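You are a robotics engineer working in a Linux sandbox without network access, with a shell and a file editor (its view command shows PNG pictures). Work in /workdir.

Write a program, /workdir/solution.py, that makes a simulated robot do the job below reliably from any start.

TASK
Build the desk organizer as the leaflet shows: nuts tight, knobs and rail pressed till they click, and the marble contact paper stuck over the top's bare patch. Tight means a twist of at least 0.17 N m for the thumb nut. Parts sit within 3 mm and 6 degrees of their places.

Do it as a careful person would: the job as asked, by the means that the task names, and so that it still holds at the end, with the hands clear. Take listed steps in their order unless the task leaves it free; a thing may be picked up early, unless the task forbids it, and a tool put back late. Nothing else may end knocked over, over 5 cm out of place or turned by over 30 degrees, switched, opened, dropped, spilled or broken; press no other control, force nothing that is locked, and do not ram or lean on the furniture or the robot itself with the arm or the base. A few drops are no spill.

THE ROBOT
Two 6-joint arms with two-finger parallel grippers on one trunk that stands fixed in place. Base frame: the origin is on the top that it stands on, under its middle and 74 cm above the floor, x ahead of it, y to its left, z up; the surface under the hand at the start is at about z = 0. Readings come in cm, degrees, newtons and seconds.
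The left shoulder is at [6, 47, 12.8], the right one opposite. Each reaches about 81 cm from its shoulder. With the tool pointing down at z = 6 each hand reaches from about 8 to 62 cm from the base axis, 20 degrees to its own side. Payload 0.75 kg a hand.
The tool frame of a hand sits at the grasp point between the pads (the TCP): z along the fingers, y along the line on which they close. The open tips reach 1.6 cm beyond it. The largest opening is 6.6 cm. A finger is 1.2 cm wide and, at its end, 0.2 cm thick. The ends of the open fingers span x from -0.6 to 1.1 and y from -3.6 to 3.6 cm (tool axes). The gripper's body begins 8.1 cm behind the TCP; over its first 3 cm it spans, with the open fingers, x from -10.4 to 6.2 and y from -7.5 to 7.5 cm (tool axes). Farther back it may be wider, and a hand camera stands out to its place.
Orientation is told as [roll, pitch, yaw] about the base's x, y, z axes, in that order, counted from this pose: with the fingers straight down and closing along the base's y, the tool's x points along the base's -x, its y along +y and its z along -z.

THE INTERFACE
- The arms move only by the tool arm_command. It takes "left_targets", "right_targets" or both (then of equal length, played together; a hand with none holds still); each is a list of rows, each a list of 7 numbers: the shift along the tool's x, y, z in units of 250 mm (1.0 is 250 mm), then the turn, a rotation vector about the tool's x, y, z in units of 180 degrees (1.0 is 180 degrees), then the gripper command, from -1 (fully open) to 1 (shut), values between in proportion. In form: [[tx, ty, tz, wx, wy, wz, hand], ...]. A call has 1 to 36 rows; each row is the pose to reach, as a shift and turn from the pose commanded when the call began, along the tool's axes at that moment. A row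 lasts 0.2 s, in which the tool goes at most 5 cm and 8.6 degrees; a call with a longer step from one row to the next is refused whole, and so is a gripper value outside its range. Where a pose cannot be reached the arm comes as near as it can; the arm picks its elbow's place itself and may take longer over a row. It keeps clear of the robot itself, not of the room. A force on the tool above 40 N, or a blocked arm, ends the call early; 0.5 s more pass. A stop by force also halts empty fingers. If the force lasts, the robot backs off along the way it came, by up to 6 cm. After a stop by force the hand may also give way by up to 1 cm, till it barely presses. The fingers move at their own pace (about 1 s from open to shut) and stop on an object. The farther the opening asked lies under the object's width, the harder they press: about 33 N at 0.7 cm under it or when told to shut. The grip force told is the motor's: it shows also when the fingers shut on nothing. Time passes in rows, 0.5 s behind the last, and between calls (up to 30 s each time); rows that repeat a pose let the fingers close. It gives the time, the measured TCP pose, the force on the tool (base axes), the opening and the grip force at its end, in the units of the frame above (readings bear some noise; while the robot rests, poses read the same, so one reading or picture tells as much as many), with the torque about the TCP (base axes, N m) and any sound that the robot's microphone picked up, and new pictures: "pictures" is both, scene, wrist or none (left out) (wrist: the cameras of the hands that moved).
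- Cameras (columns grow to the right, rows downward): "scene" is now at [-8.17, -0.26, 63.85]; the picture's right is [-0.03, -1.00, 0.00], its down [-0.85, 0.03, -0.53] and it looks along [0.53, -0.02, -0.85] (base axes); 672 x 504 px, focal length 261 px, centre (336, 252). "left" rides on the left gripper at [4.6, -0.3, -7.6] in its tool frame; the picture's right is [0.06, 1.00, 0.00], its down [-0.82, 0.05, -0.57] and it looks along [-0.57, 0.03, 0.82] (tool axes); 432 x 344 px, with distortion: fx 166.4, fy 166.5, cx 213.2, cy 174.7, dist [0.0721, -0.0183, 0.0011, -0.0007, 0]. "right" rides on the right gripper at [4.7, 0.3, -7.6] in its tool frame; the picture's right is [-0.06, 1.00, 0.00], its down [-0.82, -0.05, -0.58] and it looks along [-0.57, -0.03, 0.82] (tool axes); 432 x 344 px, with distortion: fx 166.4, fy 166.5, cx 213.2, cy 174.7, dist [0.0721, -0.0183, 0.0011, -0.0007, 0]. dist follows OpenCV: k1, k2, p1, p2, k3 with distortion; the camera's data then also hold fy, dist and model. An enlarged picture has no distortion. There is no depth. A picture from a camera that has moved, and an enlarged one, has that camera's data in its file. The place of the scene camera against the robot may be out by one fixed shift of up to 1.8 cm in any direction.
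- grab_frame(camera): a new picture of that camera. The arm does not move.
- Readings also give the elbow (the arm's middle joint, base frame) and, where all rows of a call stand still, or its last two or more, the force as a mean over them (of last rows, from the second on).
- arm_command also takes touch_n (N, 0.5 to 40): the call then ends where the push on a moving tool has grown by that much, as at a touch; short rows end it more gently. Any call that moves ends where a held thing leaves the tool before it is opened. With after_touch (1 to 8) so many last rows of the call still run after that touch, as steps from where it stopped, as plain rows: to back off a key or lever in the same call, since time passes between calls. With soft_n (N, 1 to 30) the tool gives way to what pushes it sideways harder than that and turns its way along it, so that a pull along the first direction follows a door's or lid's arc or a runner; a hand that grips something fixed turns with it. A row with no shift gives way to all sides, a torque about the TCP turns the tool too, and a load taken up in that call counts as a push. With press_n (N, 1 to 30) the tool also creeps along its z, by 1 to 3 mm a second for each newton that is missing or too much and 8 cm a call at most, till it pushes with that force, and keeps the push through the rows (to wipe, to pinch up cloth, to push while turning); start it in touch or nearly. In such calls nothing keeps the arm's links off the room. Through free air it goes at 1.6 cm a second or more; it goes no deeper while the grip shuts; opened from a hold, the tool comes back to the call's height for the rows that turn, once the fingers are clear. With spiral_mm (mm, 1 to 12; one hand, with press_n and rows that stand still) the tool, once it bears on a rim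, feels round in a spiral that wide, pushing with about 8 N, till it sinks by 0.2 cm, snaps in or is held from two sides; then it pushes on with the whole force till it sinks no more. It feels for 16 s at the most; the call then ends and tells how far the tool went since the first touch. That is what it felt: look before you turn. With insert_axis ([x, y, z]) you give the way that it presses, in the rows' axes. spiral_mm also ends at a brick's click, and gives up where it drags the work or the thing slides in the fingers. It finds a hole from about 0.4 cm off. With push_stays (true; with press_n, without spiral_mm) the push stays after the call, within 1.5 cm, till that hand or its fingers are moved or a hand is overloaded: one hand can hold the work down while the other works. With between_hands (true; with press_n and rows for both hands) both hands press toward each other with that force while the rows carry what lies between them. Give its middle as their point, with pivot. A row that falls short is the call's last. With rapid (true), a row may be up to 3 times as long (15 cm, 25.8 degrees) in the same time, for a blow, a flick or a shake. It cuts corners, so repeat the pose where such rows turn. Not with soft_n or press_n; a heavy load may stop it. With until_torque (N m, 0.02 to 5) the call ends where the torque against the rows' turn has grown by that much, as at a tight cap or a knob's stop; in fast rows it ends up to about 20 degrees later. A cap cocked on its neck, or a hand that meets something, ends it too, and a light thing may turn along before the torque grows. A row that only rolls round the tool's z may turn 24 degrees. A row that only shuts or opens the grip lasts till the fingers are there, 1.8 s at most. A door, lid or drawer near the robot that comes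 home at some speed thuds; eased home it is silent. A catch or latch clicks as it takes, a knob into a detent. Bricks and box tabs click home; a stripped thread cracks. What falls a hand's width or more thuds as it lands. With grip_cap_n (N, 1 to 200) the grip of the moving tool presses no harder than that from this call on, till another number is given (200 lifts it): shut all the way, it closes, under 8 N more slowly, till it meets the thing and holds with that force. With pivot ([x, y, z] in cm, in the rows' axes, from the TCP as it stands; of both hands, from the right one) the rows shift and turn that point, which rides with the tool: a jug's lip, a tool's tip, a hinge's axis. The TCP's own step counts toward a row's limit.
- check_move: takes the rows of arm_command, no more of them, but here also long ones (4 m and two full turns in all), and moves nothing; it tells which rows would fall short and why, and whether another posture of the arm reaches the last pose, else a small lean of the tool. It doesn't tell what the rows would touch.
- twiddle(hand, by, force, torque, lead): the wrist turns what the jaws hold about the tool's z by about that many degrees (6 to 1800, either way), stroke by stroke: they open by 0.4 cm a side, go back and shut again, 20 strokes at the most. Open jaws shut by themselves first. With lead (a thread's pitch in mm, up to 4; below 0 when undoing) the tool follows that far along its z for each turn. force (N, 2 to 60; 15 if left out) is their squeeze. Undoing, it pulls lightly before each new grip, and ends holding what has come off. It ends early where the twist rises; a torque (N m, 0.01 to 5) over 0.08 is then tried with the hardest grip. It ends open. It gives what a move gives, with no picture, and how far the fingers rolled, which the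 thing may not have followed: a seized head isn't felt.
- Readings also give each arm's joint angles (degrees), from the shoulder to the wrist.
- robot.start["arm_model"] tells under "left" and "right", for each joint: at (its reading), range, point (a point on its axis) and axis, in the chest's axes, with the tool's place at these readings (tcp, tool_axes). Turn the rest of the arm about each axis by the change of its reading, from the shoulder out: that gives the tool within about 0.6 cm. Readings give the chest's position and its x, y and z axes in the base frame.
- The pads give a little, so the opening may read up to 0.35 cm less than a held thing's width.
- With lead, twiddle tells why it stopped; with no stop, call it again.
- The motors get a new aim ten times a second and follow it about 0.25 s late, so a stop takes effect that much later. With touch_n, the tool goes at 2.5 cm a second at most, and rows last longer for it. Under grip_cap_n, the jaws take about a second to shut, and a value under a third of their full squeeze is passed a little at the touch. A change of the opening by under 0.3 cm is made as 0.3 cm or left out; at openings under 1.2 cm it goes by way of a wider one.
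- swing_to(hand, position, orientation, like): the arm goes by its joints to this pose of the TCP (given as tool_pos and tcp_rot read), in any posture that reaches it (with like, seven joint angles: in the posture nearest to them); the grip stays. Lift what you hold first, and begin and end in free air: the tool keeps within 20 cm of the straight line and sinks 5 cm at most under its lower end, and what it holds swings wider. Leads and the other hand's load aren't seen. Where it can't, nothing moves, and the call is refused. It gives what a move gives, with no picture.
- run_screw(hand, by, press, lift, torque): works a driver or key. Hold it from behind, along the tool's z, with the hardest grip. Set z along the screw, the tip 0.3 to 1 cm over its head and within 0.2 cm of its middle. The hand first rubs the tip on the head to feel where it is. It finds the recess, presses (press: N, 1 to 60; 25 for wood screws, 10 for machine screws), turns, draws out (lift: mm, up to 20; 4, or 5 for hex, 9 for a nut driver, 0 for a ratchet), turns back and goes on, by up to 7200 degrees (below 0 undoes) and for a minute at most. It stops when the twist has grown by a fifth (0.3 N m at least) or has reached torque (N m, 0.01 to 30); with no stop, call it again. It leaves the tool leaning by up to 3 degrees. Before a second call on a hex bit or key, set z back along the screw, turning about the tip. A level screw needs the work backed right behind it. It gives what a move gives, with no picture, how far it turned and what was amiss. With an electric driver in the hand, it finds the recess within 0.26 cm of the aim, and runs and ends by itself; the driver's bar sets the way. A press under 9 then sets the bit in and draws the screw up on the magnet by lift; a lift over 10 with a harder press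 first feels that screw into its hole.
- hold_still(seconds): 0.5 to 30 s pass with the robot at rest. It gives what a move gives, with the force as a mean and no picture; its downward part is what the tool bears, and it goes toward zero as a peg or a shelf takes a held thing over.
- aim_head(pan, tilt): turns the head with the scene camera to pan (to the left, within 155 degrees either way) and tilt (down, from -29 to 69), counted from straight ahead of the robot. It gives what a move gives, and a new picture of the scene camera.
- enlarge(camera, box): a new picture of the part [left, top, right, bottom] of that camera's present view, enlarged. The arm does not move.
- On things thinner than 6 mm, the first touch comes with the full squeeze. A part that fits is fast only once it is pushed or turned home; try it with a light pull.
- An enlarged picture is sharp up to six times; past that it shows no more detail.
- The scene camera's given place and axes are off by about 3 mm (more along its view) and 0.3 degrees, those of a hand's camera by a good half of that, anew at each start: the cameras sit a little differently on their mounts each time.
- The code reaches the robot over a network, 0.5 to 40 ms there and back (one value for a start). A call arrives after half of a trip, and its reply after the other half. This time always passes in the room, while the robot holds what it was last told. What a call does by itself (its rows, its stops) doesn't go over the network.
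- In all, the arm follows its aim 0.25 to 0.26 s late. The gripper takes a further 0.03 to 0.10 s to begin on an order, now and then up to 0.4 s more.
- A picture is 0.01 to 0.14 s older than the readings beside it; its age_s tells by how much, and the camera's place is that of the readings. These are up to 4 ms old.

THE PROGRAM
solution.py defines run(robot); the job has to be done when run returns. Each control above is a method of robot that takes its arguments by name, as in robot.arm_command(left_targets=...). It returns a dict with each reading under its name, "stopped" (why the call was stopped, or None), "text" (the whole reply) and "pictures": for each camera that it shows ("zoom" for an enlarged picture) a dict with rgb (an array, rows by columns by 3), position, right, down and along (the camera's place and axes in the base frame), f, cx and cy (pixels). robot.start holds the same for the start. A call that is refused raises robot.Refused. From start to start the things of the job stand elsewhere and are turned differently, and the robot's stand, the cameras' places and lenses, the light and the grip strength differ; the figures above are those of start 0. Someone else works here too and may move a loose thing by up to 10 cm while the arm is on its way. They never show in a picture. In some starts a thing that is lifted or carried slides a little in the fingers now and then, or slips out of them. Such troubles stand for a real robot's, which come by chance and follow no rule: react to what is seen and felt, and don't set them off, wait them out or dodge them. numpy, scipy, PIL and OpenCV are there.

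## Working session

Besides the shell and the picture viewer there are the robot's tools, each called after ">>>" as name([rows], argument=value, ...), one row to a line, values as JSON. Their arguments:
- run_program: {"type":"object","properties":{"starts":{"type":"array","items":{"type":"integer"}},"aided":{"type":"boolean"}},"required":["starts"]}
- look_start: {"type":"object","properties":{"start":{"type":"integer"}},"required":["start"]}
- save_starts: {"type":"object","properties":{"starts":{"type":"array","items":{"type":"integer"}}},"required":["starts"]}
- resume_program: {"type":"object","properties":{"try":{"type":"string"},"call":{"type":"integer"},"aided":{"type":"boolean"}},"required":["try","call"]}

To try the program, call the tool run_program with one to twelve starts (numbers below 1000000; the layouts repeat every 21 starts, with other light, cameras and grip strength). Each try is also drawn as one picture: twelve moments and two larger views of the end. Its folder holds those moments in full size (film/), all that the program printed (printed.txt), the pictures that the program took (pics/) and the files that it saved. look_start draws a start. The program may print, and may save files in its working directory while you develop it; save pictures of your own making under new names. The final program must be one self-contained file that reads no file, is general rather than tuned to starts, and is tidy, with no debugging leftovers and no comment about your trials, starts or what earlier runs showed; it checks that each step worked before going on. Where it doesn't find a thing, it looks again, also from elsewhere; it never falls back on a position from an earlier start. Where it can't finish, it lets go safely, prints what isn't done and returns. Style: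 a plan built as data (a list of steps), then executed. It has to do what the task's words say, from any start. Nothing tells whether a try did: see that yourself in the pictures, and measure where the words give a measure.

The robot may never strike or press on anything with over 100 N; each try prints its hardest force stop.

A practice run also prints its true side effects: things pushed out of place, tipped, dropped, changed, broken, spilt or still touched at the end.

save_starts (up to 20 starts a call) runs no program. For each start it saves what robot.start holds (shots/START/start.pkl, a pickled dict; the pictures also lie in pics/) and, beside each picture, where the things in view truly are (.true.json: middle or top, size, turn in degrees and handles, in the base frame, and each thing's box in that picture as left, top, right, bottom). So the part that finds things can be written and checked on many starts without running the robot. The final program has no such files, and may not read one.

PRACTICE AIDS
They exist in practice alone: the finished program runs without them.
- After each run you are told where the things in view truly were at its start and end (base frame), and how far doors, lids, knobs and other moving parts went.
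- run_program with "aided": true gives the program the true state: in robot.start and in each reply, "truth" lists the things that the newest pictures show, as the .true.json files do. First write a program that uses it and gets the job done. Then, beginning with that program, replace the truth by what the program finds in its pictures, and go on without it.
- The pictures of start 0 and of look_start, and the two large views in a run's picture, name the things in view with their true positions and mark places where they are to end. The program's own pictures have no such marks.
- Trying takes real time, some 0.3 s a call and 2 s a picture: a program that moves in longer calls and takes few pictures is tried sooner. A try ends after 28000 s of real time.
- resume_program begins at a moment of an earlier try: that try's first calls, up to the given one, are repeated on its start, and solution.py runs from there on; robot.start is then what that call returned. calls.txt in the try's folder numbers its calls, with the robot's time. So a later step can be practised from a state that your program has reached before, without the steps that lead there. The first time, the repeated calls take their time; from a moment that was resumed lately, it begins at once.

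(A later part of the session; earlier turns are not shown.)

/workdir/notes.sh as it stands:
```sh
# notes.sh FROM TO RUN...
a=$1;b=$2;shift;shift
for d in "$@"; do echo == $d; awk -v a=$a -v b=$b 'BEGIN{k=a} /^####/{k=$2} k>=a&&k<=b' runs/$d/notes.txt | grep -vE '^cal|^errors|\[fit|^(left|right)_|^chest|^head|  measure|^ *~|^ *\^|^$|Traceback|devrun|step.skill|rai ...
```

```bash
cd /workdir; cat dev/boot.py dev/devrun.py dev/rep.py dev/ed.py; cat solution.py
```

```text
import sys,pickle,os,time,traceback
sys.path.insert(0,'/workdir/dev')
from util import *
import e_shop
START=int(os.getcwd().split('start')[-1].split('_')[0]) if 'start' in os.getcwd() else -1
KIND={'organizer base':'base','short upright':'upright','back panel':'back','top panel':'top','little drawer':'drawer','tall cup':'tall cup','short cup':'short cup','marble contact paper':'paper','thumb nut':'nut','drawer knob':'knob','brass rail':'rail'}
class Proxy:
    def __init__(s,robot,n=0):
        s.r=robot;s.start=robot.start;s.Refused=robot.Refused;s.n=n;s.truth='truth' in robot.start;s.f=open('log.txt','a');s.t=0
    def __getattr__(s,name):
        def call(**k):
            brief={a:(len(b) if 'targets' in a else np.round(b,1).tolist() if isinstance(b,list) else b) for a,b in k.items()}
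            try: r=getattr(s.r,name)(**k)
            except s.Refused as e:
                s.f.write(f'   REFUSED {name} {brief} {e}\n');s.f.flush();raise
            s.n+=1;s.last=r;s.t=r.get('time_s',s.t)
            if r.get('truth'): s.truth=r['truth']
            extra=[l for l in r['text'].splitlines() if not l.startswith(('left_','right_','chest','head pan','time_s')) and 'pics/' not in l] if name!='enlarge' else ''
            s.f.write(f"{s.n} t{s.t} {name} {brief} {r['stopped'] or ''} {' | '.join(extra)[:400]}\n");s.f.flush()
            return r
        return call
def from_truth(desk,truth):
    for t in truth:
        k=KIND.get(t['name'])
        if not k: continue
        x,y,z=t['centre'];yaw=t['yaw'];foot=t['foot_top_z'][0]
        P=flat_pose(x,y,yaw,z if k in('upright','back','top','paper') else 4.85 if k=='drawer' else foot)
        if k=='rail' and t['tilt']>45: P=flat_pose(x,y,yaw)@STANCES['rail'][0]
        if k=='top': desk.parts.append(Part('rack',flat_pose(x,y,yaw)));P=P@turn(EX,90)
        if k=='paper': desk.parts.append(Part('stand',P@shift(0,1.75,-6)))
        desk.parts.append(Part(k,P))
        if k=='base': desk.base=desk.parts[-1]
def save(desk,name):
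    r=desk.robot
    for o in (desk,*desk.arms): o.robot=None
    pickle.dump((r.n,desk),open(name+'.pkl','wb'))
    for o in (desk,*desk.arms): o.robot=r
    print('saved',name,'call',r.n,'t',r.t)
def load(robot,fn):
    n,desk=pickle.load(open(fn,'rb'));r=Proxy(robot,n)
    desk.left.partner,desk.right.partner=desk.right,desk.left
    if not hasattr(desk,'greys'): desk.greys={'scene':[],'left':[],'right':[]}
    for a in desk.arms:
        if a.hold is not None:
            for hs in HOLDS.values():
                for h in hs:
                    if np.allclose(h.tool,a.hold.tool) and h.width==a.hold.width: a.hold=h
    for o in (desk,*desk.arms): o.robot=r
    return desk
def boot(robot,cached=True):
    robot=Proxy(robot);desk=Desk(robot)
    for a in desk.arms: a.swing(Arm.REST)
    desk.scene=robot.aim_head(pan=0,tilt=55)['pictures']['scene']
    from_truth(desk,robot.truth)
    fn=f'/workdir/cache/cal{START}.pkl'
    if cached and os.path.exists(fn):
        desk.left.errors,desk.right.errors,desk.scene_errors=pickle.load(open(fn,'rb'))
        for a in desk.arms: a.tool=a.tool_at(a.q)
    else:
        keep=[p.pose.copy() for p in desk.parts]
        desk.calibrate()
        print('base',desk.base.pose[:2,3],yaw_of(desk.base.pose),'true',keep[0][:2,3],yaw_of(keep[0]))
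        for p,k in zip(desk.parts[1:],keep[1:]): p.pose=k
        pickle.dump((desk.left.errors,desk.right.errors,desk.scene_errors),open(fn,'wb'))
    return desk
def truth(desk,*kinds,rel=True):
    tr=desk.robot.grab_frame(camera='scene')['truth']
    B=[t for t in tr if t['name']=='organizer base'];B=flat_pose(*B[0]['centre'][:2],B[0]['yaw']) if B and rel else np.eye(4)
    for t in tr:
        if KIND.get(t['name']) in kinds: print('  TRUE',KIND[t['name']],np.round(apply(inv(B),t['centre']),2),'yaw',round(wrap(t['yaw']-yaw_of(B))),'tilt',t['tilt'],t['foot_top_z'])
COUNT=[0]
def show(ss,x):
    os.makedirs('fits',exist_ok=True)
    vs=[]
    for s in ss:
        if not any(s.view is v for v in vs): vs.append(s.view)
    for v in vs:
        COUNT[0]+=1;cv2.imwrite(f'fits/{COUNT[0]:03d}.jpg',label(draw([s for s in ss if s.view is v],x,1.5 if v.size[0]<500 else 1),str(COUNT[0])))
e_shop.SHOW=show
def record(desk,views,doubts):
    os.makedirs('rec',exist_ok=True);r=desk.robot
    for o in (desk,*desk.arms): o.robot=None
    keep=desk.scene,desk.lenses;desk.scene=desk.lenses=None
    for v in views: v._log=None
    pickle.dump((desk,views,doubts),open(f'rec/{COUNT[0]+1:03d}.pkl','wb'))
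    desk.scene,desk.lenses=keep
    for o in (desk,*desk.arms): o.robot=r
    note('  [fit %d call %d]'%(COUNT[0]+1,r.n))
e_shop.RECORD=record
import builtins
def quiet(*words):
    with open('notes.txt','a') as f: print(*(np.round(w,2) if isinstance(w,(np.ndarray,float)) else w for w in words),file=f)
if START>=0:
    for m in list(sys.modules.values()):
        if getattr(m,'note',None) is e_shop.note and m is not e_shop: m.note=quiet
    e_shop.note=note=quiet
def snap(desk,pts,eyes,name,border=2):
    os.makedirs('snap',exist_ok=True)
    for e in eyes:
        v=desk.look(pts,e,border);COUNT[0]+=1
        cv2.imwrite(f'snap/{COUNT[0]:03d}_{name}.png',v.rgb[...,::-1]);pickle.dump(v,open(f'snap/{COUNT[0]:03d}_{name}.pkl','wb'))
def show_truth(desk,*kinds,rel=True):
    import io,contextlib
    b=io.StringIO()
    if not desk.robot.truth: return
    with contextlib.redirect_stdout(b): truth(desk,*kinds,rel=rel)
    note(b.getvalue().rstrip())
from boot import *
import h_steps,g_skills,io,contextlib
def failed(desk,step,e):
    print(step.name,'FAILED',str(e)[:110],'call',desk.robot.n);e_shop.note('FAILED '+traceback.format_exc(limit=-3))
    snap(desk,desk.base.corners(),[None],'fail',8)
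    show_truth(desk,step.kind)
h_steps.SNAP=snap;h_steps.TRUTH=show_truth;h_steps.FAILED=failed
def dev_run(robot,resume=None,first=0,last=99,skip=(),fix=None):
    desk=load(robot,resume) if resume else Desk(Proxy(robot))
    if fix: fix(desk)
    t0=time.time()
    for k,step in enumerate(h_steps.PLAN):
        if k<first or k>last or k in skip: continue
        with contextlib.redirect_stdout(io.StringIO()): save(desk,f's{k}')
        e_shop.note(f'#### {k} {step.name} call {desk.robot.n} t {desk.robot.t} real {time.time()-t0:.0f} cpu {time.process_time():.0f}')
        flaw=h_steps.attempt(desk,step)
        show_truth(desk,step.kind,rel=step.kind!='base')
        if flaw: print('NOT DONE',k,step.name)
        if flaw and not (step.bring and desk.seated(step.kind,step.seat)) or os.path.exists('/workdir/STOP'):
            h_steps.empty_hands(desk);break
    save(desk,'end');print('real',round(time.time()-t0),'cpu',round(time.process_time()))
import sys;sys.path.insert(0,'/workdir/dev')
from util import *
import e_shop
IMS=[]
def show(ss,x):
    vs=[]
    for s in ss:
        if not any(s.view is v for v in vs): vs.append(s.view)
    for v in vs: IMS.append(draw([s for s in ss if s.view is v],x,1.5 if v.size[0]<500 else 1))
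e_shop.SHOW=show
def rec(run,n):
    return pickle.load(open(f'/workdir/runs/{run}/rec/{n:03d}.pkl','rb'))
def rect(v,T,xr,yr,s=150,step=.2):
    xs=np.arange(xr[0],xr[1],1/s);ys=np.arange(yr[1],yr[0],-1/s)
    P=np.stack([*np.meshgrid(xs,ys),np.zeros((len(ys),len(xs)))],-1)
    im=cv2.remap(v.rgb[...,::-1].copy(),v.project(apply(T,P)).astype(np.float32),None,cv2.INTER_CUBIC);o=im.copy()
    for k in range(-100,100):
        c=(255,255,0) if k%5 else (0,0,255)
        cv2.line(o,(int((k*step-xr[0])*s),0),(int((k*step-xr[0])*s),9999),c);cv2.line(o,(0,int((yr[1]-k*step)*s)),(9999,int((yr[1]-k*step)*s)),c)
    return cv2.addWeighted(im,.7,o,.3,0)
if __name__=='__main__':
    for n in sys.argv[2:]:
        desk,views,doubts=rec(sys.argv[1],int(n));desk.measure(views,doubts)
    mont(IMS,3)
def sub(fn,a,b):
    fn='/workdir/'+(fn if '/' in fn or '.' in fn else 'src/'+fn+'.py')
    s=open(fn).read(); assert s.count(a)==1,(fn,a,s.count(a)); open(fn,'w').write(s.replace(a,b))
def between(fn,a,b,new):
    fn='/workdir/'+(fn if '/' in fn or '.' in fn else 'src/'+fn+'.py')
    s=open(fn).read(); assert s.count(a)==1,(fn,a,s.count(a)); i=s.index(a); j=s.index(b,i+1) if b else len(s); open(fn,'w').write(s[:i]+new+s[j:])
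import sys;sys.path.insert(0,'/workdir/dev')
from devrun import *
def run(robot): dev_run(robot)
```

```bash
cd /workdir; sh notes.sh 10 11 045_start0 045_start1 | grep -v ' way' | head -c 9000
```

```text
== 045_start0
#### 10 stick the paper over the patch call 679 t 829.4 real 1358 cpu 83
leg paper True right 5.27 .01 [-8.88 -6.47 153.18 88.49 52.31 -62.81] [58.9 10.35 106.62 12.56 28.32 52.43] ['drawer']
park drawer [32.27 -45.64] [45.5 -33.]
 gripped drawer 4.65 [. .05 .2 -.08 .16 .01]
leg paper True right 1.27 .01 [-8.88 -6.47 153.18 88.49 52.31 -62.81] [58.9 10.35 106.62 12.56 28.32 52.43] []
 gripped paper .0 [-.08 .17 -.05 -.69 .12 -.15]
 seen [-.24 .11 1. -14.9 .16 1.34]
 lined [.14 .05 .03 -.15 .14 .04]
 seen [.12 .19 1.04 -15.02 .09 .03]
 lined [.08 -.05 .14 -.03 .09 .34]
 seen [.1 .12 1.06 -15.17 . -.12]
 lined [.12 .04 .08 .34 .16 -.03]
 seen [.12 .21 1.03 -14.67 -.03 -.01]
 lined [-.02 -.1 .05 .14 .28 .39]
 seen [-. .02 1.02 -14.66 -.1 .45]
 lined [.01 -.06 .07 .08 .06 -.14]
 seen [.01 .09 1.04 -14.91 -.05 -.18]
 TRUE paper [-3.84 -.6 9.3] yaw 0 tilt 16 [7.4, 11.3]
 TRUE paper [-3.94 -.59 8.5] yaw 0 tilt 8 [7.4, 9.6]
reach top left 1.54 [58.4 23.64 84.25 -.01 61.41 92.51] []
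 sits paper [.39 .17 .22] .97
 sits2 paper [.35 .19 .27] .98
 File "/workdir/src/h_steps.py", line 442, in attempt
 perform(desk, step)
 File "/workdir/src/h_steps.py", line 418, in perform
 inspect(desk, step, step.proud)
 File "/workdir/src/h_steps.py", line 399, in inspect
d_arm.Trouble: the paper sits 4 mm and 0 degrees off its place
 TRUE paper [-3.44 -.62 7.4] yaw 0 tilt 0 [7.4, 7.4]
reach top left 1.51 [58.43 23.84 83.94 -.19 61.66 92.74] []
 sits paper [.37 .19 .25] .97
 sits2 paper [.34 .21 .32] .98
 File "/workdir/src/h_steps.py", line 442, in attempt
 perform(desk, step)
 File "/workdir/src/h_steps.py", line 418, in perform
 inspect(desk, step, step.proud)
 File "/workdir/src/h_steps.py", line 399, in inspect
d_arm.Trouble: the paper sits 4 mm and 0 degrees off its place
 TRUE paper [-3.44 -.62 7.4] yaw 0 tilt 0 [7.4, 7.4]
reach top left 1.52 [58.42 23.84 83.95 -.19 61.64 92.73] []
 sits paper [.36 .22 .28] .97
 sits2 paper [.35 .21 .29] .98
 File "/workdir/src/h_steps.py", line 442, in attempt
 perform(desk, step)
 File "/workdir/src/h_steps.py", line 418, in perform
 inspect(desk, step, step.proud)
 File "/workdir/src/h_steps.py", line 399, in inspect
d_arm.Trouble: the paper sits 4 mm and 0 degrees off its place
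 TRUE paper [-3.44 -.62 7.4] yaw 0 tilt 0 [7.4, 7.4]
reach top left 1.51 [58.42 23.83 83.97 -.17 61.62 92.72] []
 sits paper [.35 .21 .27] .97
 sits2 paper [.33 .22 .29] .98
 File "/workdir/src/h_steps.py", line 442, in attempt
 perform(desk, step)
 File "/workdir/src/h_steps.py", line 418, in perform
 inspect(desk, step, step.proud)
 File "/workdir/src/h_steps.py", line 399, in inspect
d_arm.Trouble: the paper sits 4 mm and 0 degrees off its place
 TRUE paper [-3.44 -.62 7.4] yaw 0 tilt 0 [7.4, 7.4]
reach top left 1.52 [58.42 23.83 83.96 -.18 61.63 92.72] []
 sits paper [.34 .22 .28] .97
 sits2 paper [.33 .21 .28] .98
 File "/workdir/src/h_steps.py", line 442, in attempt
 perform(desk, step)
 File "/workdir/src/h_steps.py", line 418, in perform
 inspect(desk, step, step.proud)
 File "/workdir/src/h_steps.py", line 399, in inspect
d_arm.Trouble: the paper sits 4 mm and 0 degrees off its place
 TRUE paper [-3.44 -.62 7.4] yaw 0 tilt 0 [7.4, 7.4]
 TRUE paper [-3.44 -.62 7.4] yaw 0 tilt 0 [7.4, 7.4]
#### 11 press the rail in call 851 t 1148.0 real 2292 cpu 100
leg rail True right .62 .11 [42.07 44.18 57.07 5.84 62.76 -6.74] [53.74 44.61 43.26 14.79 79.59 -41.98] []
 gripped rail .45 [-.09 -.08 -.04 .51 -.14 -.]
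 seen [-.21 . 1.24 .1 .76 -.35]
 lined [.08 -.11 -.04 -.5 -.24 .15]
 seen [.15 -.06 .95 -.73 -.48 .18]
 lined [.03 -.06 .02 -.41 -.65 .4]
 feel [.16 -.14 .66]
 feel [-.07 -.07 .68]
 feel [-.17 .09 .18]
 felt [-.17 .09 .18]
 press 8 [37.44 3.76 11.57] [1.7, 3.8, 6.7] 
 press 14 [37.44 3.77 11.56] [1.6, 3.9, 12.0] 
 sits rail [.2 .1 2.48] .84
reach rail right .96 [52.56 40.96 52.24 5.6 86.3 -42.5] []
 press 20 [37.81 -2.86 9.34] [3.6, 3.3, 18.4] 
 press 27 [37.81 -2.86 9.32] [1.7, .3, 20.3] 
 press 33 [37.8 -2.85 9.29] [3.3, 5.1, 26.5] 
 press 38 [37.8 -2.85 9.29] [6.3, 7.4, 32.7] 
 press 43 [37.79 -2.84 9.29] [1.7, 1.8, 32.6] 
reach rail right .96 [52.64 41.06 52.07 5.6 86.38 -42.43] []
 File "/workdir/src/h_steps.py", line 416, in perform
 step.finish(desk, step.kind, step.seat)
 File "/workdir/src/h_steps.py", line 258, in click_rail
 arm.move(T, speed=5)
 File "/workdir/src/d_arm.py", line 210, in move
d_arm.Trouble: the right arm does not reach that far
 TRUE rail [-3.46 4.69 8.9] yaw -180 tilt 0 [6.8, 10.9]
 sits rail [.22 .14 2.59] .87
reach rail right .96 [52.55 41.01 52.14 5.6 86.36 -42.67] []
 press 20 [37.82 -2.96 9.31] [-3.0, -3.4, 12.1] 
 press 27 [37.81 -2.96 9.3] [-2.2, -4.2, 17.6] 
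 press 33 [37.8 -2.95 9.27] [4.1, 4.6, 24.7] 
 press 38 [37.79 -2.94 9.27] [6.2, 9.4, 32.1] 
 press 43 [37.78 -2.95 9.29] [7.4, 9.2, 35.9] 
reach rail right .96 [52.58 40.97 52.21 5.6 86.33 -42.61] []
 File "/workdir/src/h_steps.py", line 416, in perform
 step.finish(desk, step.kind, step.seat)
 File "/workdir/src/h_steps.py", line 258, in click_rail
 arm.move(T, speed=5)
 File "/workdir/src/d_arm.py", line 210, in move
d_arm.Trouble: the right arm does not reach that far
 TRUE rail [-3.46 4.69 8.9] yaw -180 tilt 0 [6.8, 10.9]
 sits rail [.22 .12 2.43] .88
reach rail right .95 [52.55 41.01 52.13 5.6 86.37 -42.69] []
 press 20 [37.82 -2.85 9.63] [3.2, 4.8, 16.5] 
 press 27 [37.82 -2.87 9.54] [-5.0, -7.1, 17.2] 
 press 33 [37.82 -2.9 9.28] [-5.8, -7.4, 19.1] 
 press 38 [37.82 -2.88 9.27] [3.4, 4.8, 29.4] 
 press 43 [37.82 -2.87 9.26] [3.6, 5.1, 33.1] 
reach rail right .94 [52.67 41.01 52.14 5.6 86.37 -42.56] []
 File "/workdir/src/h_steps.py", line 416, in perform
 step.finish(desk, step.kind, step.seat)
 File "/workdir/src/h_steps.py", line 258, in click_rail
 arm.move(T, speed=5)
 File "/workdir/src/d_arm.py", line 210, in move
d_arm.Trouble: the right arm does not reach that far
 TRUE rail [-3.46 4.69 8.9] yaw -180 tilt 0 [6.8, 10.9]
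 sits rail [.19 .12 2.4] .88
reach rail right .94 [52.55 41. 52.13 5.6 86.38 -42.69] []
 press 20 [37.85 -2.98 9.33] [-4.1, -5.8, 14.3] 
 press 27 [37.84 -2.97 9.29] [.7, 1.8, 22.9] 
 press 33 [37.83 -2.98 9.29] [-.8, -2.7, 25.6] 
 press 38 [37.83 -2.97 9.28] [2.1, 2.6, 31.3] 
 press 43 [37.82 -2.97 9.28] [-9.2, -12.3, 27.2] 
reach rail right .94 [52.59 40.91 52.31 5.6 86.29 -42.61] []
 File "/workdir/src/h_steps.py", line 416, in perform
 step.finish(desk, step.kind, step.seat)
 File "/workdir/src/h_steps.py", line 258, in click_rail
 arm.move(T, speed=5)
 File "/workdir/src/d_arm.py", line 210, in move
d_arm.Trouble: the right arm does not reach that far
 TRUE rail [-3.46 4.69 8.9] yaw -180 tilt 0 [6.8, 10.9]
 sits rail [.23 .13 2.49] .86
reach rail right .93 [52.55 41.01 52.12 5.6 86.39 -42.68] []
 press 20 [37.77 -2.99 9.32] [-3.7, -4.6, 13.1] 
 press 27 [37.77 -2.98 9.31] [-.1, -1.0, 21.4] 
 press 33 [37.76 -2.98 9.31] [.5, 1.8, 25.9] 
 press 38 [37.76 -2.97 9.29] [3.5, 5.2, 29.3] 
 press 43 [37.76 -2.97 9.28] [-.3, .2, 31.1] 
reach rail right .92 [52.64 40.96 52.2 5.6 86.35 -42.57] []
 File "/workdir/src/h_steps.py", line 416, in perform
 step.finish(desk, step.kind, step.seat)
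 File "/workdir/src/h_steps.py", line 258, in click_rail
 arm.move(T, speed=5)
 File "/workdir/src/d_arm.py", line 210, in move
d_arm.Trouble: the right arm does not reach that far
 TRUE rail [-3.36 4.68 9.1] yaw -180 tilt 4 [6.7, 11.5]
 TRUE rail [-3.36 4.68 9.1] yaw -180 tilt 4 [6.7, 11.5]
== 045_start1
#### 10 stick the paper over the patch call 692 t 837.0 real 1287 cpu 87
leg paper True right 2.62 .2 [-.64 3.56 139.04 73.85 61.45 -45.78] [49.74 16.92 102.26 52.89 47.97 3.78] []
 gripped paper .0 [-.07 -.05 -.22 -.21 -.43 .63]
 seen [.21 -.01 1.1 -14.9 -.4 -.02]
 lined [. -.04 -.23 -.13 .01 .12]
 seen [-.03 .14 1. -14.8 .23 .78]
 lined [.05 .13 -. -.28 .11 .22]
 seen [-. .18 1.01 -14.63 .03 .68]
 lined [-.08 -.01 -.07 -.02 .1 .2]
 seen [-.05 .18 .98 -13.63 -.03 -.5]
 lined [-.12 -.06 .16 .23 -.03 .47]
 seen [-.07 .16 1.09 -15.34 -.06 -.36]
 lined [. -.03 .09 -.15 -.04 .02]
 seen [-.02 .1 1.07 -14.81 -.32 .47]
 TRUE paper [-3.79 -.64 9.2] yaw 0 tilt 16 [7.4, 11.0]
 TRUE paper [-3.75 -.86 8.2] yaw -1 tilt 0 [7.4, 9.0]
reach top left 1.22 [51.51 23.64 87.03 25.83 69.89 -90.43] []
 sits paper [.28 -.02 .11] .97
 TRUE paper [-3.43 -.84 7.4] yaw 0 tilt 0 [7.4, 7.5]
#### 11 press the rail in call 755 t 930.7 real 1467 cpu 92
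leg rail True left .05 .0 [27.65 34.29 74.68 -.26 71.99 -53.37] [55.55 28.67 71.13 .2 81.16 -17.05] []
 gripped rail .45 [.03 -.06 .17 .29 .22 -.15]
 seen [-.01 -.03 1.95 -1.58 .07 .21]
 lined [.02 .01 .02 .11 .05 .03]
 seen [.08 -.04 .85 -1.06 -.01 .04]
 lined [-. -.02 -.05 -.07 -.06 -.05]
 feel [-.03 -.04 .59]
 feel [-.05 -.07 .58]
 feel [-.03 -.06 .56]
 feel [.23 .06 .09]
 felt [.23 .06 .09]
 press 8 [34. 6.4 11.18] [2.4, -4.2, 9.3] 
 press 14 [34. 6.41 11.16] [3.6, -5.5, 15.7] 
 sits rail [.2 .03 2.25] .97
reach rail left .9 [52.38 17.11 92.86 .29 71.29 -20.04] []
 press 20 [34.27 -.61 11.65] [9.2
```

```bash
cd /workdir; sh notes.sh 11 11 045_start1 | tail -n +17 | grep -v 'File\|perform(\|inspect(' | head -30; sh notes.sh 10 11 045_start9 045_start10 | grep -v ' way\|File\|perform(\|inspect(\|step.finish\|arm.move' | awk '/^==/{n=0} {n++} n<62' | head -c 7000; grep -l 'snap' runs/*/notes.txt runs/*/printed.txt 2>/dev/null | tr '\n' ' '
```

```text
reach rail left .9 [52.38 17.11 92.86 .29 71.29 -20.04] []
 press 20 [34.27 -.61 11.65] [9.2, -18.7, 31.7] heard: snap
 sits rail [.11 .04 .59] .11
 tried rail .72 [40.92 1.59 2.] [('rail', .84), ('rail', .84)]
 tried rail .57 [24.69 28.52 2.] [('rail', .51), ('rail', .54)]
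 tried rail .56 [23.9 34.06 2.] [('rail', .48), ('rail', .45)]
 tried rail .55 [37.76 31.29 2.] [('rail', .86), ('rail', .85)]
d_arm.Trouble: the rail is not to be seen in its place
 TRUE rail [-3.49 4.62 8.8] yaw -179 tilt 0 [6.7, 10.8]
gone {'drawer'}
 tried drawer .7 [56.73 -18.31 2.] [('drawer', .69), ('drawer', .85), ('drawer', .47), ('drawer', .36), ('drawer', .42), ('drawer', .49)]
leg rail True left .63 .0 [26.42 9.78 114.34 -.27 56.84 -53.34] [56.22 41.84 48.24 -.07 91. -77.47] []
 tried rail .48 [34.33 37.14 2.] [('rail', .26), ('rail', .32)]
 tried rail .48 [30.89 34.46 2.] [('rail', .44), ('rail', .46), ('rail', .29), ('rail', .28), ('rail', .24), ('rail', .26)]
 tried rail .35 [31.27 30.25 2.] [('rail', .41), ('rail', .48), ('rail', .21)]
 tried rail .33 [42.75 23.75 2.] [('rail', .25), ('rail', .35), ('rail', .31), ('rail', .29)]
 tried rail .3 [42.26 19.18 2.] [('rail', .22), ('rail', .13), ('rail', .14), ('rail', .08)]
 tried rail .3 [46.26 18.3 2.] [('rail', .07), ('rail', .08), ('rail', .09), ('rail', .51), ('rail', .21)]
 self.part, self.stop = fetch(desk, kind, site)
 pick(desk, part, take)
d_arm.Trouble: the rail is not where it was
 TRUE rail [-3.49 4.62 8.8] yaw -179 tilt 0 [6.7, 10.8]
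 tried rail .58 [24.69 28.91 2.] [('rail', .55), ('rail', .49)]
 tried rail .57 [23.9 33.66 2.] [('rail', .37), ('rail', .51)]
 tried rail .56 [24.29 31.29 2.] [('rail', .45)]
 tried rail .55 [37.76 31.29 2.] [('rail', .81), ('rail', .81)]
 tried rail .52 [29.05 28.91 2.] [('rail', .66), ('rail', .61)]
 tried rail .5 [36.96 37.23 2.] [('rail', .84), ('rail', .57)]
leg rail True left .64 .0 [18.19 5.22 120.68 -.27 55.05 -61.67] [56.2 41.84 48.27 -.04 90.96 -77.5] []
 tried rail .58 [33.53 42.75 2.] [('rail', .18), ('rail', .2)]
== 045_start9
#### 10 stick the paper over the patch call 678 t 818.0 real 1374 cpu 86
leg paper True right 5.31 .01 [-3.6 9.99 130.35 71.32 56.25 -53.68] [82.05 15.71 99.86 -31.9 36.73 118.22] ['drawer']
park drawer [39.65 -44.35] [21.5 -42.]
 gripped drawer 4.64 [-.01 . .16 .16 .15 .23]
leg paper True right 1.31 .01 [-3.6 9.99 130.35 71.32 56.25 -53.68] [82.05 15.71 99.86 -31.9 36.73 118.22] []
 gripped paper .0 [-.13 .18 .04 -.13 -.34 .03]
 seen [.01 .05 1.06 -15.04 .03 -.2]
 lined [.06 -.15 -.05 -.19 .37 -.15]
 seen [.03 .01 1.03 -15.07 .21 -.04]
 lined [.1 -.1 .09 .51 -.04 .34]
 seen [.1 .04 1.05 -14.57 -.09 .12]
 lined [.07 -.03 .05 .39 .27 -.14]
 seen [.09 .13 1.04 -14.51 -.03 -.15]
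 lined [-.1 -.16 -.01 .72 .14 .4]
 seen [-.11 -.09 1.01 -13.94 -.25 .86]
 lined [-.07 .16 .07 .58 -.07 -.16]
 seen [-.12 .29 .99 -13.48 -.09 -.29]
 TRUE paper [-3.87 -.62 9.2] yaw 0 tilt 14 [7.4, 11.1]
 TRUE paper [-3.8 -.5 8.3] yaw 0 tilt 0 [7.4, 9.3]
reach top left 1.26 [63.77 28.26 77.29 3.46 83.84 20.53] []
 sits paper [.54 .07 .41] .97
 sits2 paper [.56 .02 .43] .98
d_arm.Trouble: the paper sits 6 mm and 0 degrees off its place
 TRUE paper [-3.29 -.47 7.4] yaw 0 tilt 0 [7.4, 7.4]
reach top left 1.19 [63.71 28.38 77.14 3.56 83.97 20.44] []
 sits paper [.56 .03 .52] .97
 sits2 paper [.57 .01 .46] .98
d_arm.Trouble: the paper sits 6 mm and 0 degrees off its place
 TRUE paper [-3.29 -.47 7.4] yaw 0 tilt 0 [7.4, 7.4]
reach top left 1.19 [63.71 28.37 77.16 3.55 83.95 20.44] []
 sits paper [.56 .02 .53] .97
 sits2 paper [.56 .03 .44] .98
d_arm.Trouble: the paper sits 6 mm and 0 degrees off its place
 TRUE paper [-3.29 -.47 7.4] yaw 0 tilt 0 [7.4, 7.4]
reach top left 1.2 [63.7 28.35 77.18 3.57 83.93 20.42] []
 sits paper [.56 .04 .53] .97
 sits2 paper [.56 .02 .44] .98
d_arm.Trouble: the paper sits 6 mm and 0 degrees off its place
 TRUE paper [-3.29 -.47 7.4] yaw 0 tilt 0 [7.4, 7.4]
reach top left 1.19 [63.71 28.38 77.14 3.57 83.97 20.42] []
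 sits paper [.56 .03 .53] .97
 sits2 paper [.56 .02 .44] .98
d_arm.Trouble: the paper sits 6 mm and 0 degrees off its place
 TRUE paper [-3.39 -.49 7.4] yaw 0 tilt 0 [7.4, 7.4]
 TRUE paper [-3.39 -.49 7.4] yaw 0 tilt 0 [7.4, 7.4]
#### 11 press the rail in call 847 t 1157.1 real 1929 cpu 108
leg rail True left .05 .0 [37.59 32.49 77.65 -.63 67.68 35.73] [60.75 25.87 75.86 -.34 76.39 -41.89] []
 gripped rail .46 [-.01 -.05 .06 .13 .12 .2]
 seen [-.54 .09 1.39 -.99 -.02 -.]
 lined [.03 -.04 .01 .15 -.25 .14]
 seen [.01 -.07 .92 -.2 -.24 .17]
 lined [.1 .03 .05 .4 -.12 -.11]
 feel [.18 .09 .63]
 feel [.07 -. .62]
 feel [-.16 -.02 .04]
 felt [-.16 -.02 .04]
 press 8 [29.11 5.59 11.24] [1.7, -4.0, 10.6] 
 press 14 [29.11 5.58 11.25] [-.2, -.5, 14.5] 
 sits rail [.1 -.06 1.75] .98
reach rail left .8 [54.51 17.42 92.4 -.77 68.06 -47.96] []
== 045_start10
#### 10 stick the paper over the patch call 683 t 823.3 real 1355 cpu 89
leg paper True right 1.13 .01 [-4.51 5.53 137.53 70.28 60.24 -55.96] [66.01 11.29 106.37 -4.55 30.19 68.56] []
 gripped paper .0 [.1 .02 .12 -.81 .06 -.16]
 seen [.23 .14 1.07 -14.46 -.42 .03]
 lined [.09 -.16 -.32 -.32 -.37 .19]
 seen [.04 .07 .97 -14.22 .33 .58]
 lined [-.04 .03 .01 .07 -.14 .1]
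 seen [-.04 .19 1.08 -15.78 .19 -.]
 TRUE paper [-4.02 -.56 9.4] yaw -1 tilt 17 [7.4, 11.5]
 TRUE paper [-3.93 -.66 8.5] yaw -1 tilt 1 [7.4, 9.6]
reach top left 1.13 [49.07 30.27 75.99 28.77 79.84 74.32] []
 sits paper [.34 .07 .04] .97
 sits2 paper [.28 .12 .11] .98
 TRUE paper [-3.43 -.68 7.4] yaw -1 tilt 0 [7.4, 7.4]
#### 11 press the rail in call 735 t 918.8 real 1547 cpu 94
leg rail True left 6.36 1.44 [29.23 31.14 92.47 41.17 56.3 69.97] [32.31 60.84 52.03 84.1 114.26 153.78] []
 gripped rail .46 [.12 -.09 -.09 .4 .01 .12]
 seen [-.04 -.07 2.07 .1 -.45 .23]
 lined [-.02 -.03 .08 -.24 .16 -.1]
 seen [.03 -.07 .99 -1. -.03 -.18]
 lined [-.03 .02 -.09 .61 .18 -.02]
 feel [-.02 -.05 .46]
 felt [-.02 -.05 .46]
 press 8 [36.35 5.17 10.43] [-7.4, 4.7, 5.2] 
 press 14 [36.35 5.17 10.41] [-4.6, 3.6, 13.0] 
 sits rail [.04 .17 2.53] .96
reach rail left .86 [49.75 22.93 83.45 4.26 74.63 -39.17] []
d_arm.Trouble: the left arm does not reach that far
 TRUE rail [-3.44 4.62 8.9] yaw -180 tilt 0 [6.8, 10.9]
 sits rail [.11 .15 2.33] .95
reach rail right .86 [58.1 39.78 55.7 -3.81 86.36 -34.4] []
 press 20 [35.25 -2.63 9.34] [.0, .5, 19.7] 
 press 27 [35.26 -2.63 9.34] [1.6, 1.6, 26.1] 
 press 33 [35.27 -2.63 9.34] [-2.6, -3.0, 26.9] 
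 press 38 [35.27 -2.63 9.34] [1.4, 3.3, 33.6] 
 press 43 [35.27 -2.64 9.34] [2.8, 4.7, 36.5] 
reach rail right .86 [57.95 39.18 56.75 -3.81 85.91 -34.64] []
d_arm.Trouble: the right arm does not reach that far
 TRUE rail [-3.52 4.56 8.9] yaw -179 tilt 0 [6.8, 10.9]
 sits rail [.12 .13 2.41] .94
reach rail right .89 [58.13 39.74 55.75 -3.81 86.36 -34.31] []
 press 20 [35.17 -2.6 9.46] [5.0, 7.9, 16.0] 
 press 27 [35.17 -2.61 9.47] [-2.2, -4.6, 16.6] 
 press 33 [35.17 -2.62 9.34] [-.2, -.9, 21.4] 
 press 38 [35.16 -2.63 9.33] [5.9, 9.7, 30.0] 
 press 43 [35.16 -2.64 9.33] [5.8, 11.7, 34.7] 
reach rail right .97 [57.97 39.08 56.91 -3.81 85.86 -34.45] []
d_arm.Trouble: the right arm does not reach that far
 TRUE rail [-3.52 4.56 8.9] yaw -180 tilt 0 [6.8, 10.9]
 sits rail [.1 .14 2.47] .94
reach rail right .95 [58.14 39.64 55.91 -3.81 86.3 -34.24] []
 press 20 [35.15 -2.53 9.39] [-2.5, -2.5, 16.5] 
 press 27 [35.18 -2.54 9.34] [-4.2, -7.4, 19.9] 
 press 33 [35.18 -2.54 9.34] [-1.8, -4.6, 26.5] 
 press 38 [35.19 -2.53 9.33] [-6.7, -12.1, 25.2] 
 press 43 [35.19 -2.54 9.33] [-2.5, -5.6, 31.5] 
reach rail right 1.0 [57.99 39.06 56.92 -3.81 85.87 -34.42] []
d_arm.Trouble: the right arm does not reach that far
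 TRUE rail [-3.52 4.56 8.9] yaw -179 tilt 0 [6.8, 10.9]
 sits rail [.13 .11 2.37] .94
runs/040_start0/notes.txt runs/045_start0/notes.txt runs/045_start1/notes.txt runs/045_start9/notes.txt 
```

```bash
cd /workdir; grep -c . runs/0[34]*/notes.txt | head -0; for d in runs/*; do if [ -f $d/log.txt ] && grep -q snap $d/log.txt; then echo $d $(grep -c snap $d/log.txt); fi; done | tr '\n' ';'; echo; grep -B3 -A3 snap runs/040_start0/notes.txt | cut -c1-150 | head -30; sh notes.sh 11 11 045_start9 | grep -v ' way\|File\|perform(\|inspect(\|step.finish\|arm.move' | tail -n +15 | head -50
```

```text
runs/011_start2 1;runs/040_start0 1;runs/045_start0 2;runs/045_start1 1;runs/045_start9 1;
  press 20 [36.82  3.49 11.35] [4.4, 7.7, 15.1] 
  press 25 [36.81  3.49 11.34] [0.5, 1.2, 16.4] 
  press 30 [36.81  3.48 11.16] [6.3, 9.7, 20.8] 
  press 35 [36.8   3.4  10.37] [8.4, 12.6, 21.8] heard: snap
  [fit 7 call 596]
  measure base 0.94 [27, 145, 0, 135] [-0.03 -0.08 -0.   -0.   -0.    0.03]
  measure top 0.94 [27, 145, 0, 135] [-0.02 -0.01 -0.01  0.07  0.03 -0.06]
 sits rail [.1 -.06 1.75] .98
reach rail left .8 [54.51 17.42 92.4 -.77 68.06 -47.96] []
 press 20 [30.94 12.59 9.23] [-.9, 2.1, 14.7] 
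 press 27 [30.94 12.59 9.19] [-2.3, 3.2, 20.4] 
 press 33 [30.93 12.59 9.18] [-.3, 1.0, 24.8] 
 press 38 [30.93 12.59 9.18] [-.9, 2.4, 26.1] 
 press 43 [30.93 12.59 9.17] [4.3, -6.7, 36.5] 
reach rail left .73 [54.35 17.17 92.77 -.77 67.94 -48.33] []
 press 20 [27.41 -.37 8.92] [-2.5, 3.4, 10.3] 
 press 27 [27.4 -.37 8.9] [1.8, -4.4, 22.8] 
 press 33 [27.41 -.37 8.89] [.0, -.5, 25.9] 
 press 38 [27.41 -.37 8.89] [-5.4, 10.1, 23.9] 
 press 43 [27.41 -.38 8.88] [.7, -.1, 31.7] 
reach rail left .71 [54.37 17.16 92.76 -.77 67.95 -48.33] []
 press 20 [30.98 12.61 9.17] [2.6, -3.8, 16.5] 
 press 27 [30.95 12.68 8.94] [1.8, -.7, 19.6] 
 press 33 [30.95 12.68 8.93] [.2, -1.9, 25.9] 
 press 38 [30.95 12.68 8.92] [1.6, -2.6, 26.4] 
 press 43 [30.94 12.69 8.86] [-1.5, 1.5, 29.0] 
d_arm.Trouble: the rail did not click
 TRUE rail [-3.25 5.55 7.5] yaw -171 tilt 11 [4.0, 11.0]
 sits rail [.35 -.08 4.51] .85
reach rail left .75 [54.59 17.26 92.63 -.76 67.99 -47.78] []
 press 20 [30.88 12.63 9.38] [.4, -1.8, 18.1] 
 press 27 [30.89 12.66 9.37] [2.1, -2.0, 21.8] 
 press 33 [30.93 12.74 9.2] [2.0, -4.1, 24.7] 
 press 38 [30.93 12.74 9.19] [-.5, .0, 29.3] 
 press 43 [30.93 12.74 9.18] [1.4, -1.5, 32.4] 
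reach rail left .73 [54.44 17.01 93. -.76 67.88 -47.98] []
d_arm.Trouble: the left arm does not reach that far
 TRUE rail [-3.3 5.74 7.3] yaw -171 tilt 14 [3.6, 11.0]
 sits rail [.32 .05 4.19] .83
reach rail left .74 [54.6 17.23 92.67 -.76 67.98 -47.74] []
 press 20 [30.94 12.43 9.64] [-3.4, 3.8, 12.6] 
 press 27 [30.95 12.42 9.62] [2.2, -2.0, 20.1] 
 press 33 [30.96 12.45 9.38] [1.0, .3, 20.1] 
 press 38 [30.95 12.5 9.27] [.2, -2.0, 22.3] 
 press 43 [30.96 12.51 9.24] [-2.5, 4.1, 27.2] 
reach rail left .73 [54.44 16.98 93.03 -.76 67.87 -47.95] []
 press 20 [27.45 -.27 8.91] [.6, .7, 14.5] 
 press 27 [27.45 -.27 8.9] [1.4, -4.6, 23.9] 
 press 33 [27.44 -.27 8.9] [-4.1, 8.6, 22.1] 
 press 38 [27.44 -.27 8.89] [-1.5, 2.9, 25.9] 
 press 43 [27.44 -.27 8.89] [2.0, -3.4, 32.4] 
reach rail left .73 [54.41 17.1 92.85 -.76 67.93 -48.16] []
 press 20 [30.95 12.62 9.43] [-2.2, 1.8, 15.3] 
 press 27 [30.96 12.65 9.36] [-1.8, 2.4, 20.6] 
 press 33 [30.97 12.67 9.31] [-.5, 2.5, 23.7] 
 press 38 [30.96 12.68 9.26] [-2.5, 3.9, 25.5] 
 press 43 [30.96 12.69 9.24] [1.5, .4, 31.5] 
```

```bash
cd /workdir; sh notes.sh 5 5 045_start3 | grep -v ' way' | head -34; sh notes.sh 1 1 045_start3 | head; sh notes.sh 14 15 045_start9 | grep -v ' way\|File\|perform(\|inspect(\|step.finish\|arm.move' | head -50 | cut -c1-150
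```

```text
== 045_start3
#### 5 fit the back panel call 208 t 251.6 real 393 cpu 47
leg back True left 2.01 .0 [49.35 -2.51 126.61 .79 54.81 -56.54] [53.86 35. 69.76 -.43 73.97 146.49] []
 gripped back .3 [.04 .02 .11 -.16 .28 -.2]
 seen [-.17 .75 2.87 -17.6 3.22 .48]
 lined [-.12 -.07 .14 -.29 1.07 -.31]
 seen [-.37 .67 1.76 -18.12 5.06 .15]
 lined [-.1 -.1 .19 .06 -.42 .05]
 seen [.42 -.03 .81 -1.42 1.29 -.6]
 down [.35 -.19 .61] [.36 -.01 .99]
 TRUE back [-3.01 4.95 4.1] yaw -180 tilt 2 [1.0, 7.2]
 seen [-.1 .57 1.86 -17.05 .55 1.43]
 lined [-.02 -.06 -.16 .33 -.47 -.01]
 seen [-.27 .57 1.49 -17.21 3.27 .92]
 lined [-.04 -.1 -.1 .47 -.56 .28]
 seen [-.17 -.08 .76 -.51 1.22 -.09]
 down [-.24 -.12 .58] [-.23 -.09 .94]
 TRUE back [-3.52 4.86 3.8] yaw -180 tilt 1 [1.0, 6.7]
 seen [.01 .48 1.68 -17.2 2.49 .74]
 lined [-.05 -.03 -.04 .27 -.4 .48]
 seen [-.28 .65 1.54 -17.25 3.56 1.13]
 lined [-.16 -.12 -.17 -.53 -.22 -.09]
 File "/workdir/src/h_steps.py", line 412, in perform
 step.bring(desk, step.kind, step.seat)
 File "/workdir/src/h_steps.py", line 93, in fit_wall
 arm.move(job.tool(tipped(*point)), speed=2)
 File "/workdir/src/d_arm.py", line 210, in move
d_arm.Trouble: the left arm does not reach that far
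 TRUE back [-3.81 5.47 4.7] yaw -179 tilt 18 [1.5, 7.8]
 File "/workdir/src/h_steps.py", line 412, in perform
 step.bring(desk, step.kind, step.seat)
 File "/workdir/src/h_steps.py", line 83, in fit_wall
 arm.move(job.tool(tipped(-.45, inset, 1.5, WALL_LEAN, dip)), rest=1)
 File "/workdir/src/d_arm.py", line 210, in move
== 045_start3
#### 1 set out the base call 72 t 90.1 real 183 cpu 34
trial [31.77 -1.28] -87.45 [.34 .34 .66 .67 1.53 .22 1.79 .4 3. 1.23 .52]
 TRUE base [31.5 -1.7 4.2] yaw -88 tilt 0 [.0, 8.4]
== 045_start9
#### 14 press the left knob in call 1225 t 1687.9 real 2712 cpu 142
leg knob True left 2.13 .44 [38.19 43.6 66.74 -31.22 74.22 -70.78] [97.75 20.17 125.32 -72.09 65. 126.68] []
 tried knob .41 [58.21 26.41 2.] [('knob', .67), ('nut', .3)]
 self.part, self.stop = fetch(desk, kind, site)
 pick(desk, part, take)
d_arm.Trouble: the knob is not where it was
 TRUE knob [-.52 28.23 1.3] yaw -118 tilt 0 [.0, 2.6]
 TRUE knob [-31.94 28.4 .8] yaw 174 tilt 76 [-.6, 2.1]
leg knob True left 2.42 .44 [12.84 35.95 80.91 29.99 43.78 116.63] [97.75 20.17 125.33 -72.1 64.99 126.68] []
 tried knob .47 [59.78 27.77 2.] [('knob', .63)]
 self.part, self.stop = fetch(desk, kind, site)
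 pick(desk, part, take)
d_arm.Trouble: the knob is not where it was
 TRUE knob [-.52 28.23 1.3] yaw -118 tilt 0 [.0, 2.6]
 TRUE knob [-31.94 28.4 .8] yaw 174 tilt 76 [-.6, 2.1]
leg knob True left 2.32 .44 [14.82 33.39 85.58 23.98 34.87 135.21] [97.75 20.17 125.33 -72.1 64.99 126.68] []
 gripped knob .87 [.19 .05 .01 -.14 -.1 -.05]
 self.part, self.stop = fetch(desk, kind, site)
 pick(desk, part, take)
d_arm.Trouble: the fingers missed the knob
 TRUE knob [-.52 28.23 1.3] yaw -118 tilt 0 [.0, 2.6]
 TRUE knob [-31.19 28.29 .8] yaw -173 tilt 76 [-.5, 2.1]
leg knob True left 2.32 .44 [14.83 33.4 85.56 23.97 34.88 135.23] [97.75 20.17 125.33 -72.1 64.98 126.68] []
 tried knob .58 [59.56 27.35 2.] [('knob', .52), ('nut', .46)]
 self.part, self.stop = fetch(desk, kind, site)
 pick(desk, part, take)
d_arm.Trouble: the knob is not where it was
 TRUE knob [-.52 28.23 1.3] yaw -118 tilt 0 [.0, 2.6]
 TRUE knob [-31.19 28.29 .8] yaw -173 tilt 76 [-.5, 2.1]
leg knob True left 3.24 1.0 [52.79 47.72 64.94 -34.74 26.87 49.11] [93.09 16.19 121.16 -56.67 59.14 -69.43] []
 gripped knob 1.62 [.03 .15 .1 -.27 -.19 .56]
 seen [-.31 .04 1.48 .77 -1.14 -.09]
 lined [.06 -.04 .01 -.13 .88 .36]
 seen [.03 -.06 .96 .62 1.48 .36]
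 lined [-.11 .04 .12 .32 2.13 -.34]
reach top right .45 [70.54 35.17 69.87 .86 43.08 -7.81] []
 seen [-.1 -.03 .98 .89 .55 -.09]
 lined [.03 .06 -.08 .61 .27 -.59]
 feel [.02 -.23 .57]
 feel [-.14 .04 .15]
 felt [-.14 .04 .15]
 press 5 [18.63 12.96 4.35] [-1.3, 4.3, -2.2] 
 press 8 [18.67 12.93 4.37] [-3.8, 1.4, -3.2] 
 press 11 [18.75 12.88 4.4] [-6.4, -.4, -1.1] 
 press 14 [18.79 12.86 4.44] [-6.5, 5.1, -1.9] 
 press 17 [18.91 12.83 4.5] [-7.3, 3.9, -3.6] heard: snap
 seen [.37 .02 -.19 -.86 -11.42 .]
 sits knob [.28 -. 1.58] .93
 TRUE knob [-7.45 -5.83 4.] yaw 0 tilt 90 [2.7, 5.2]
```

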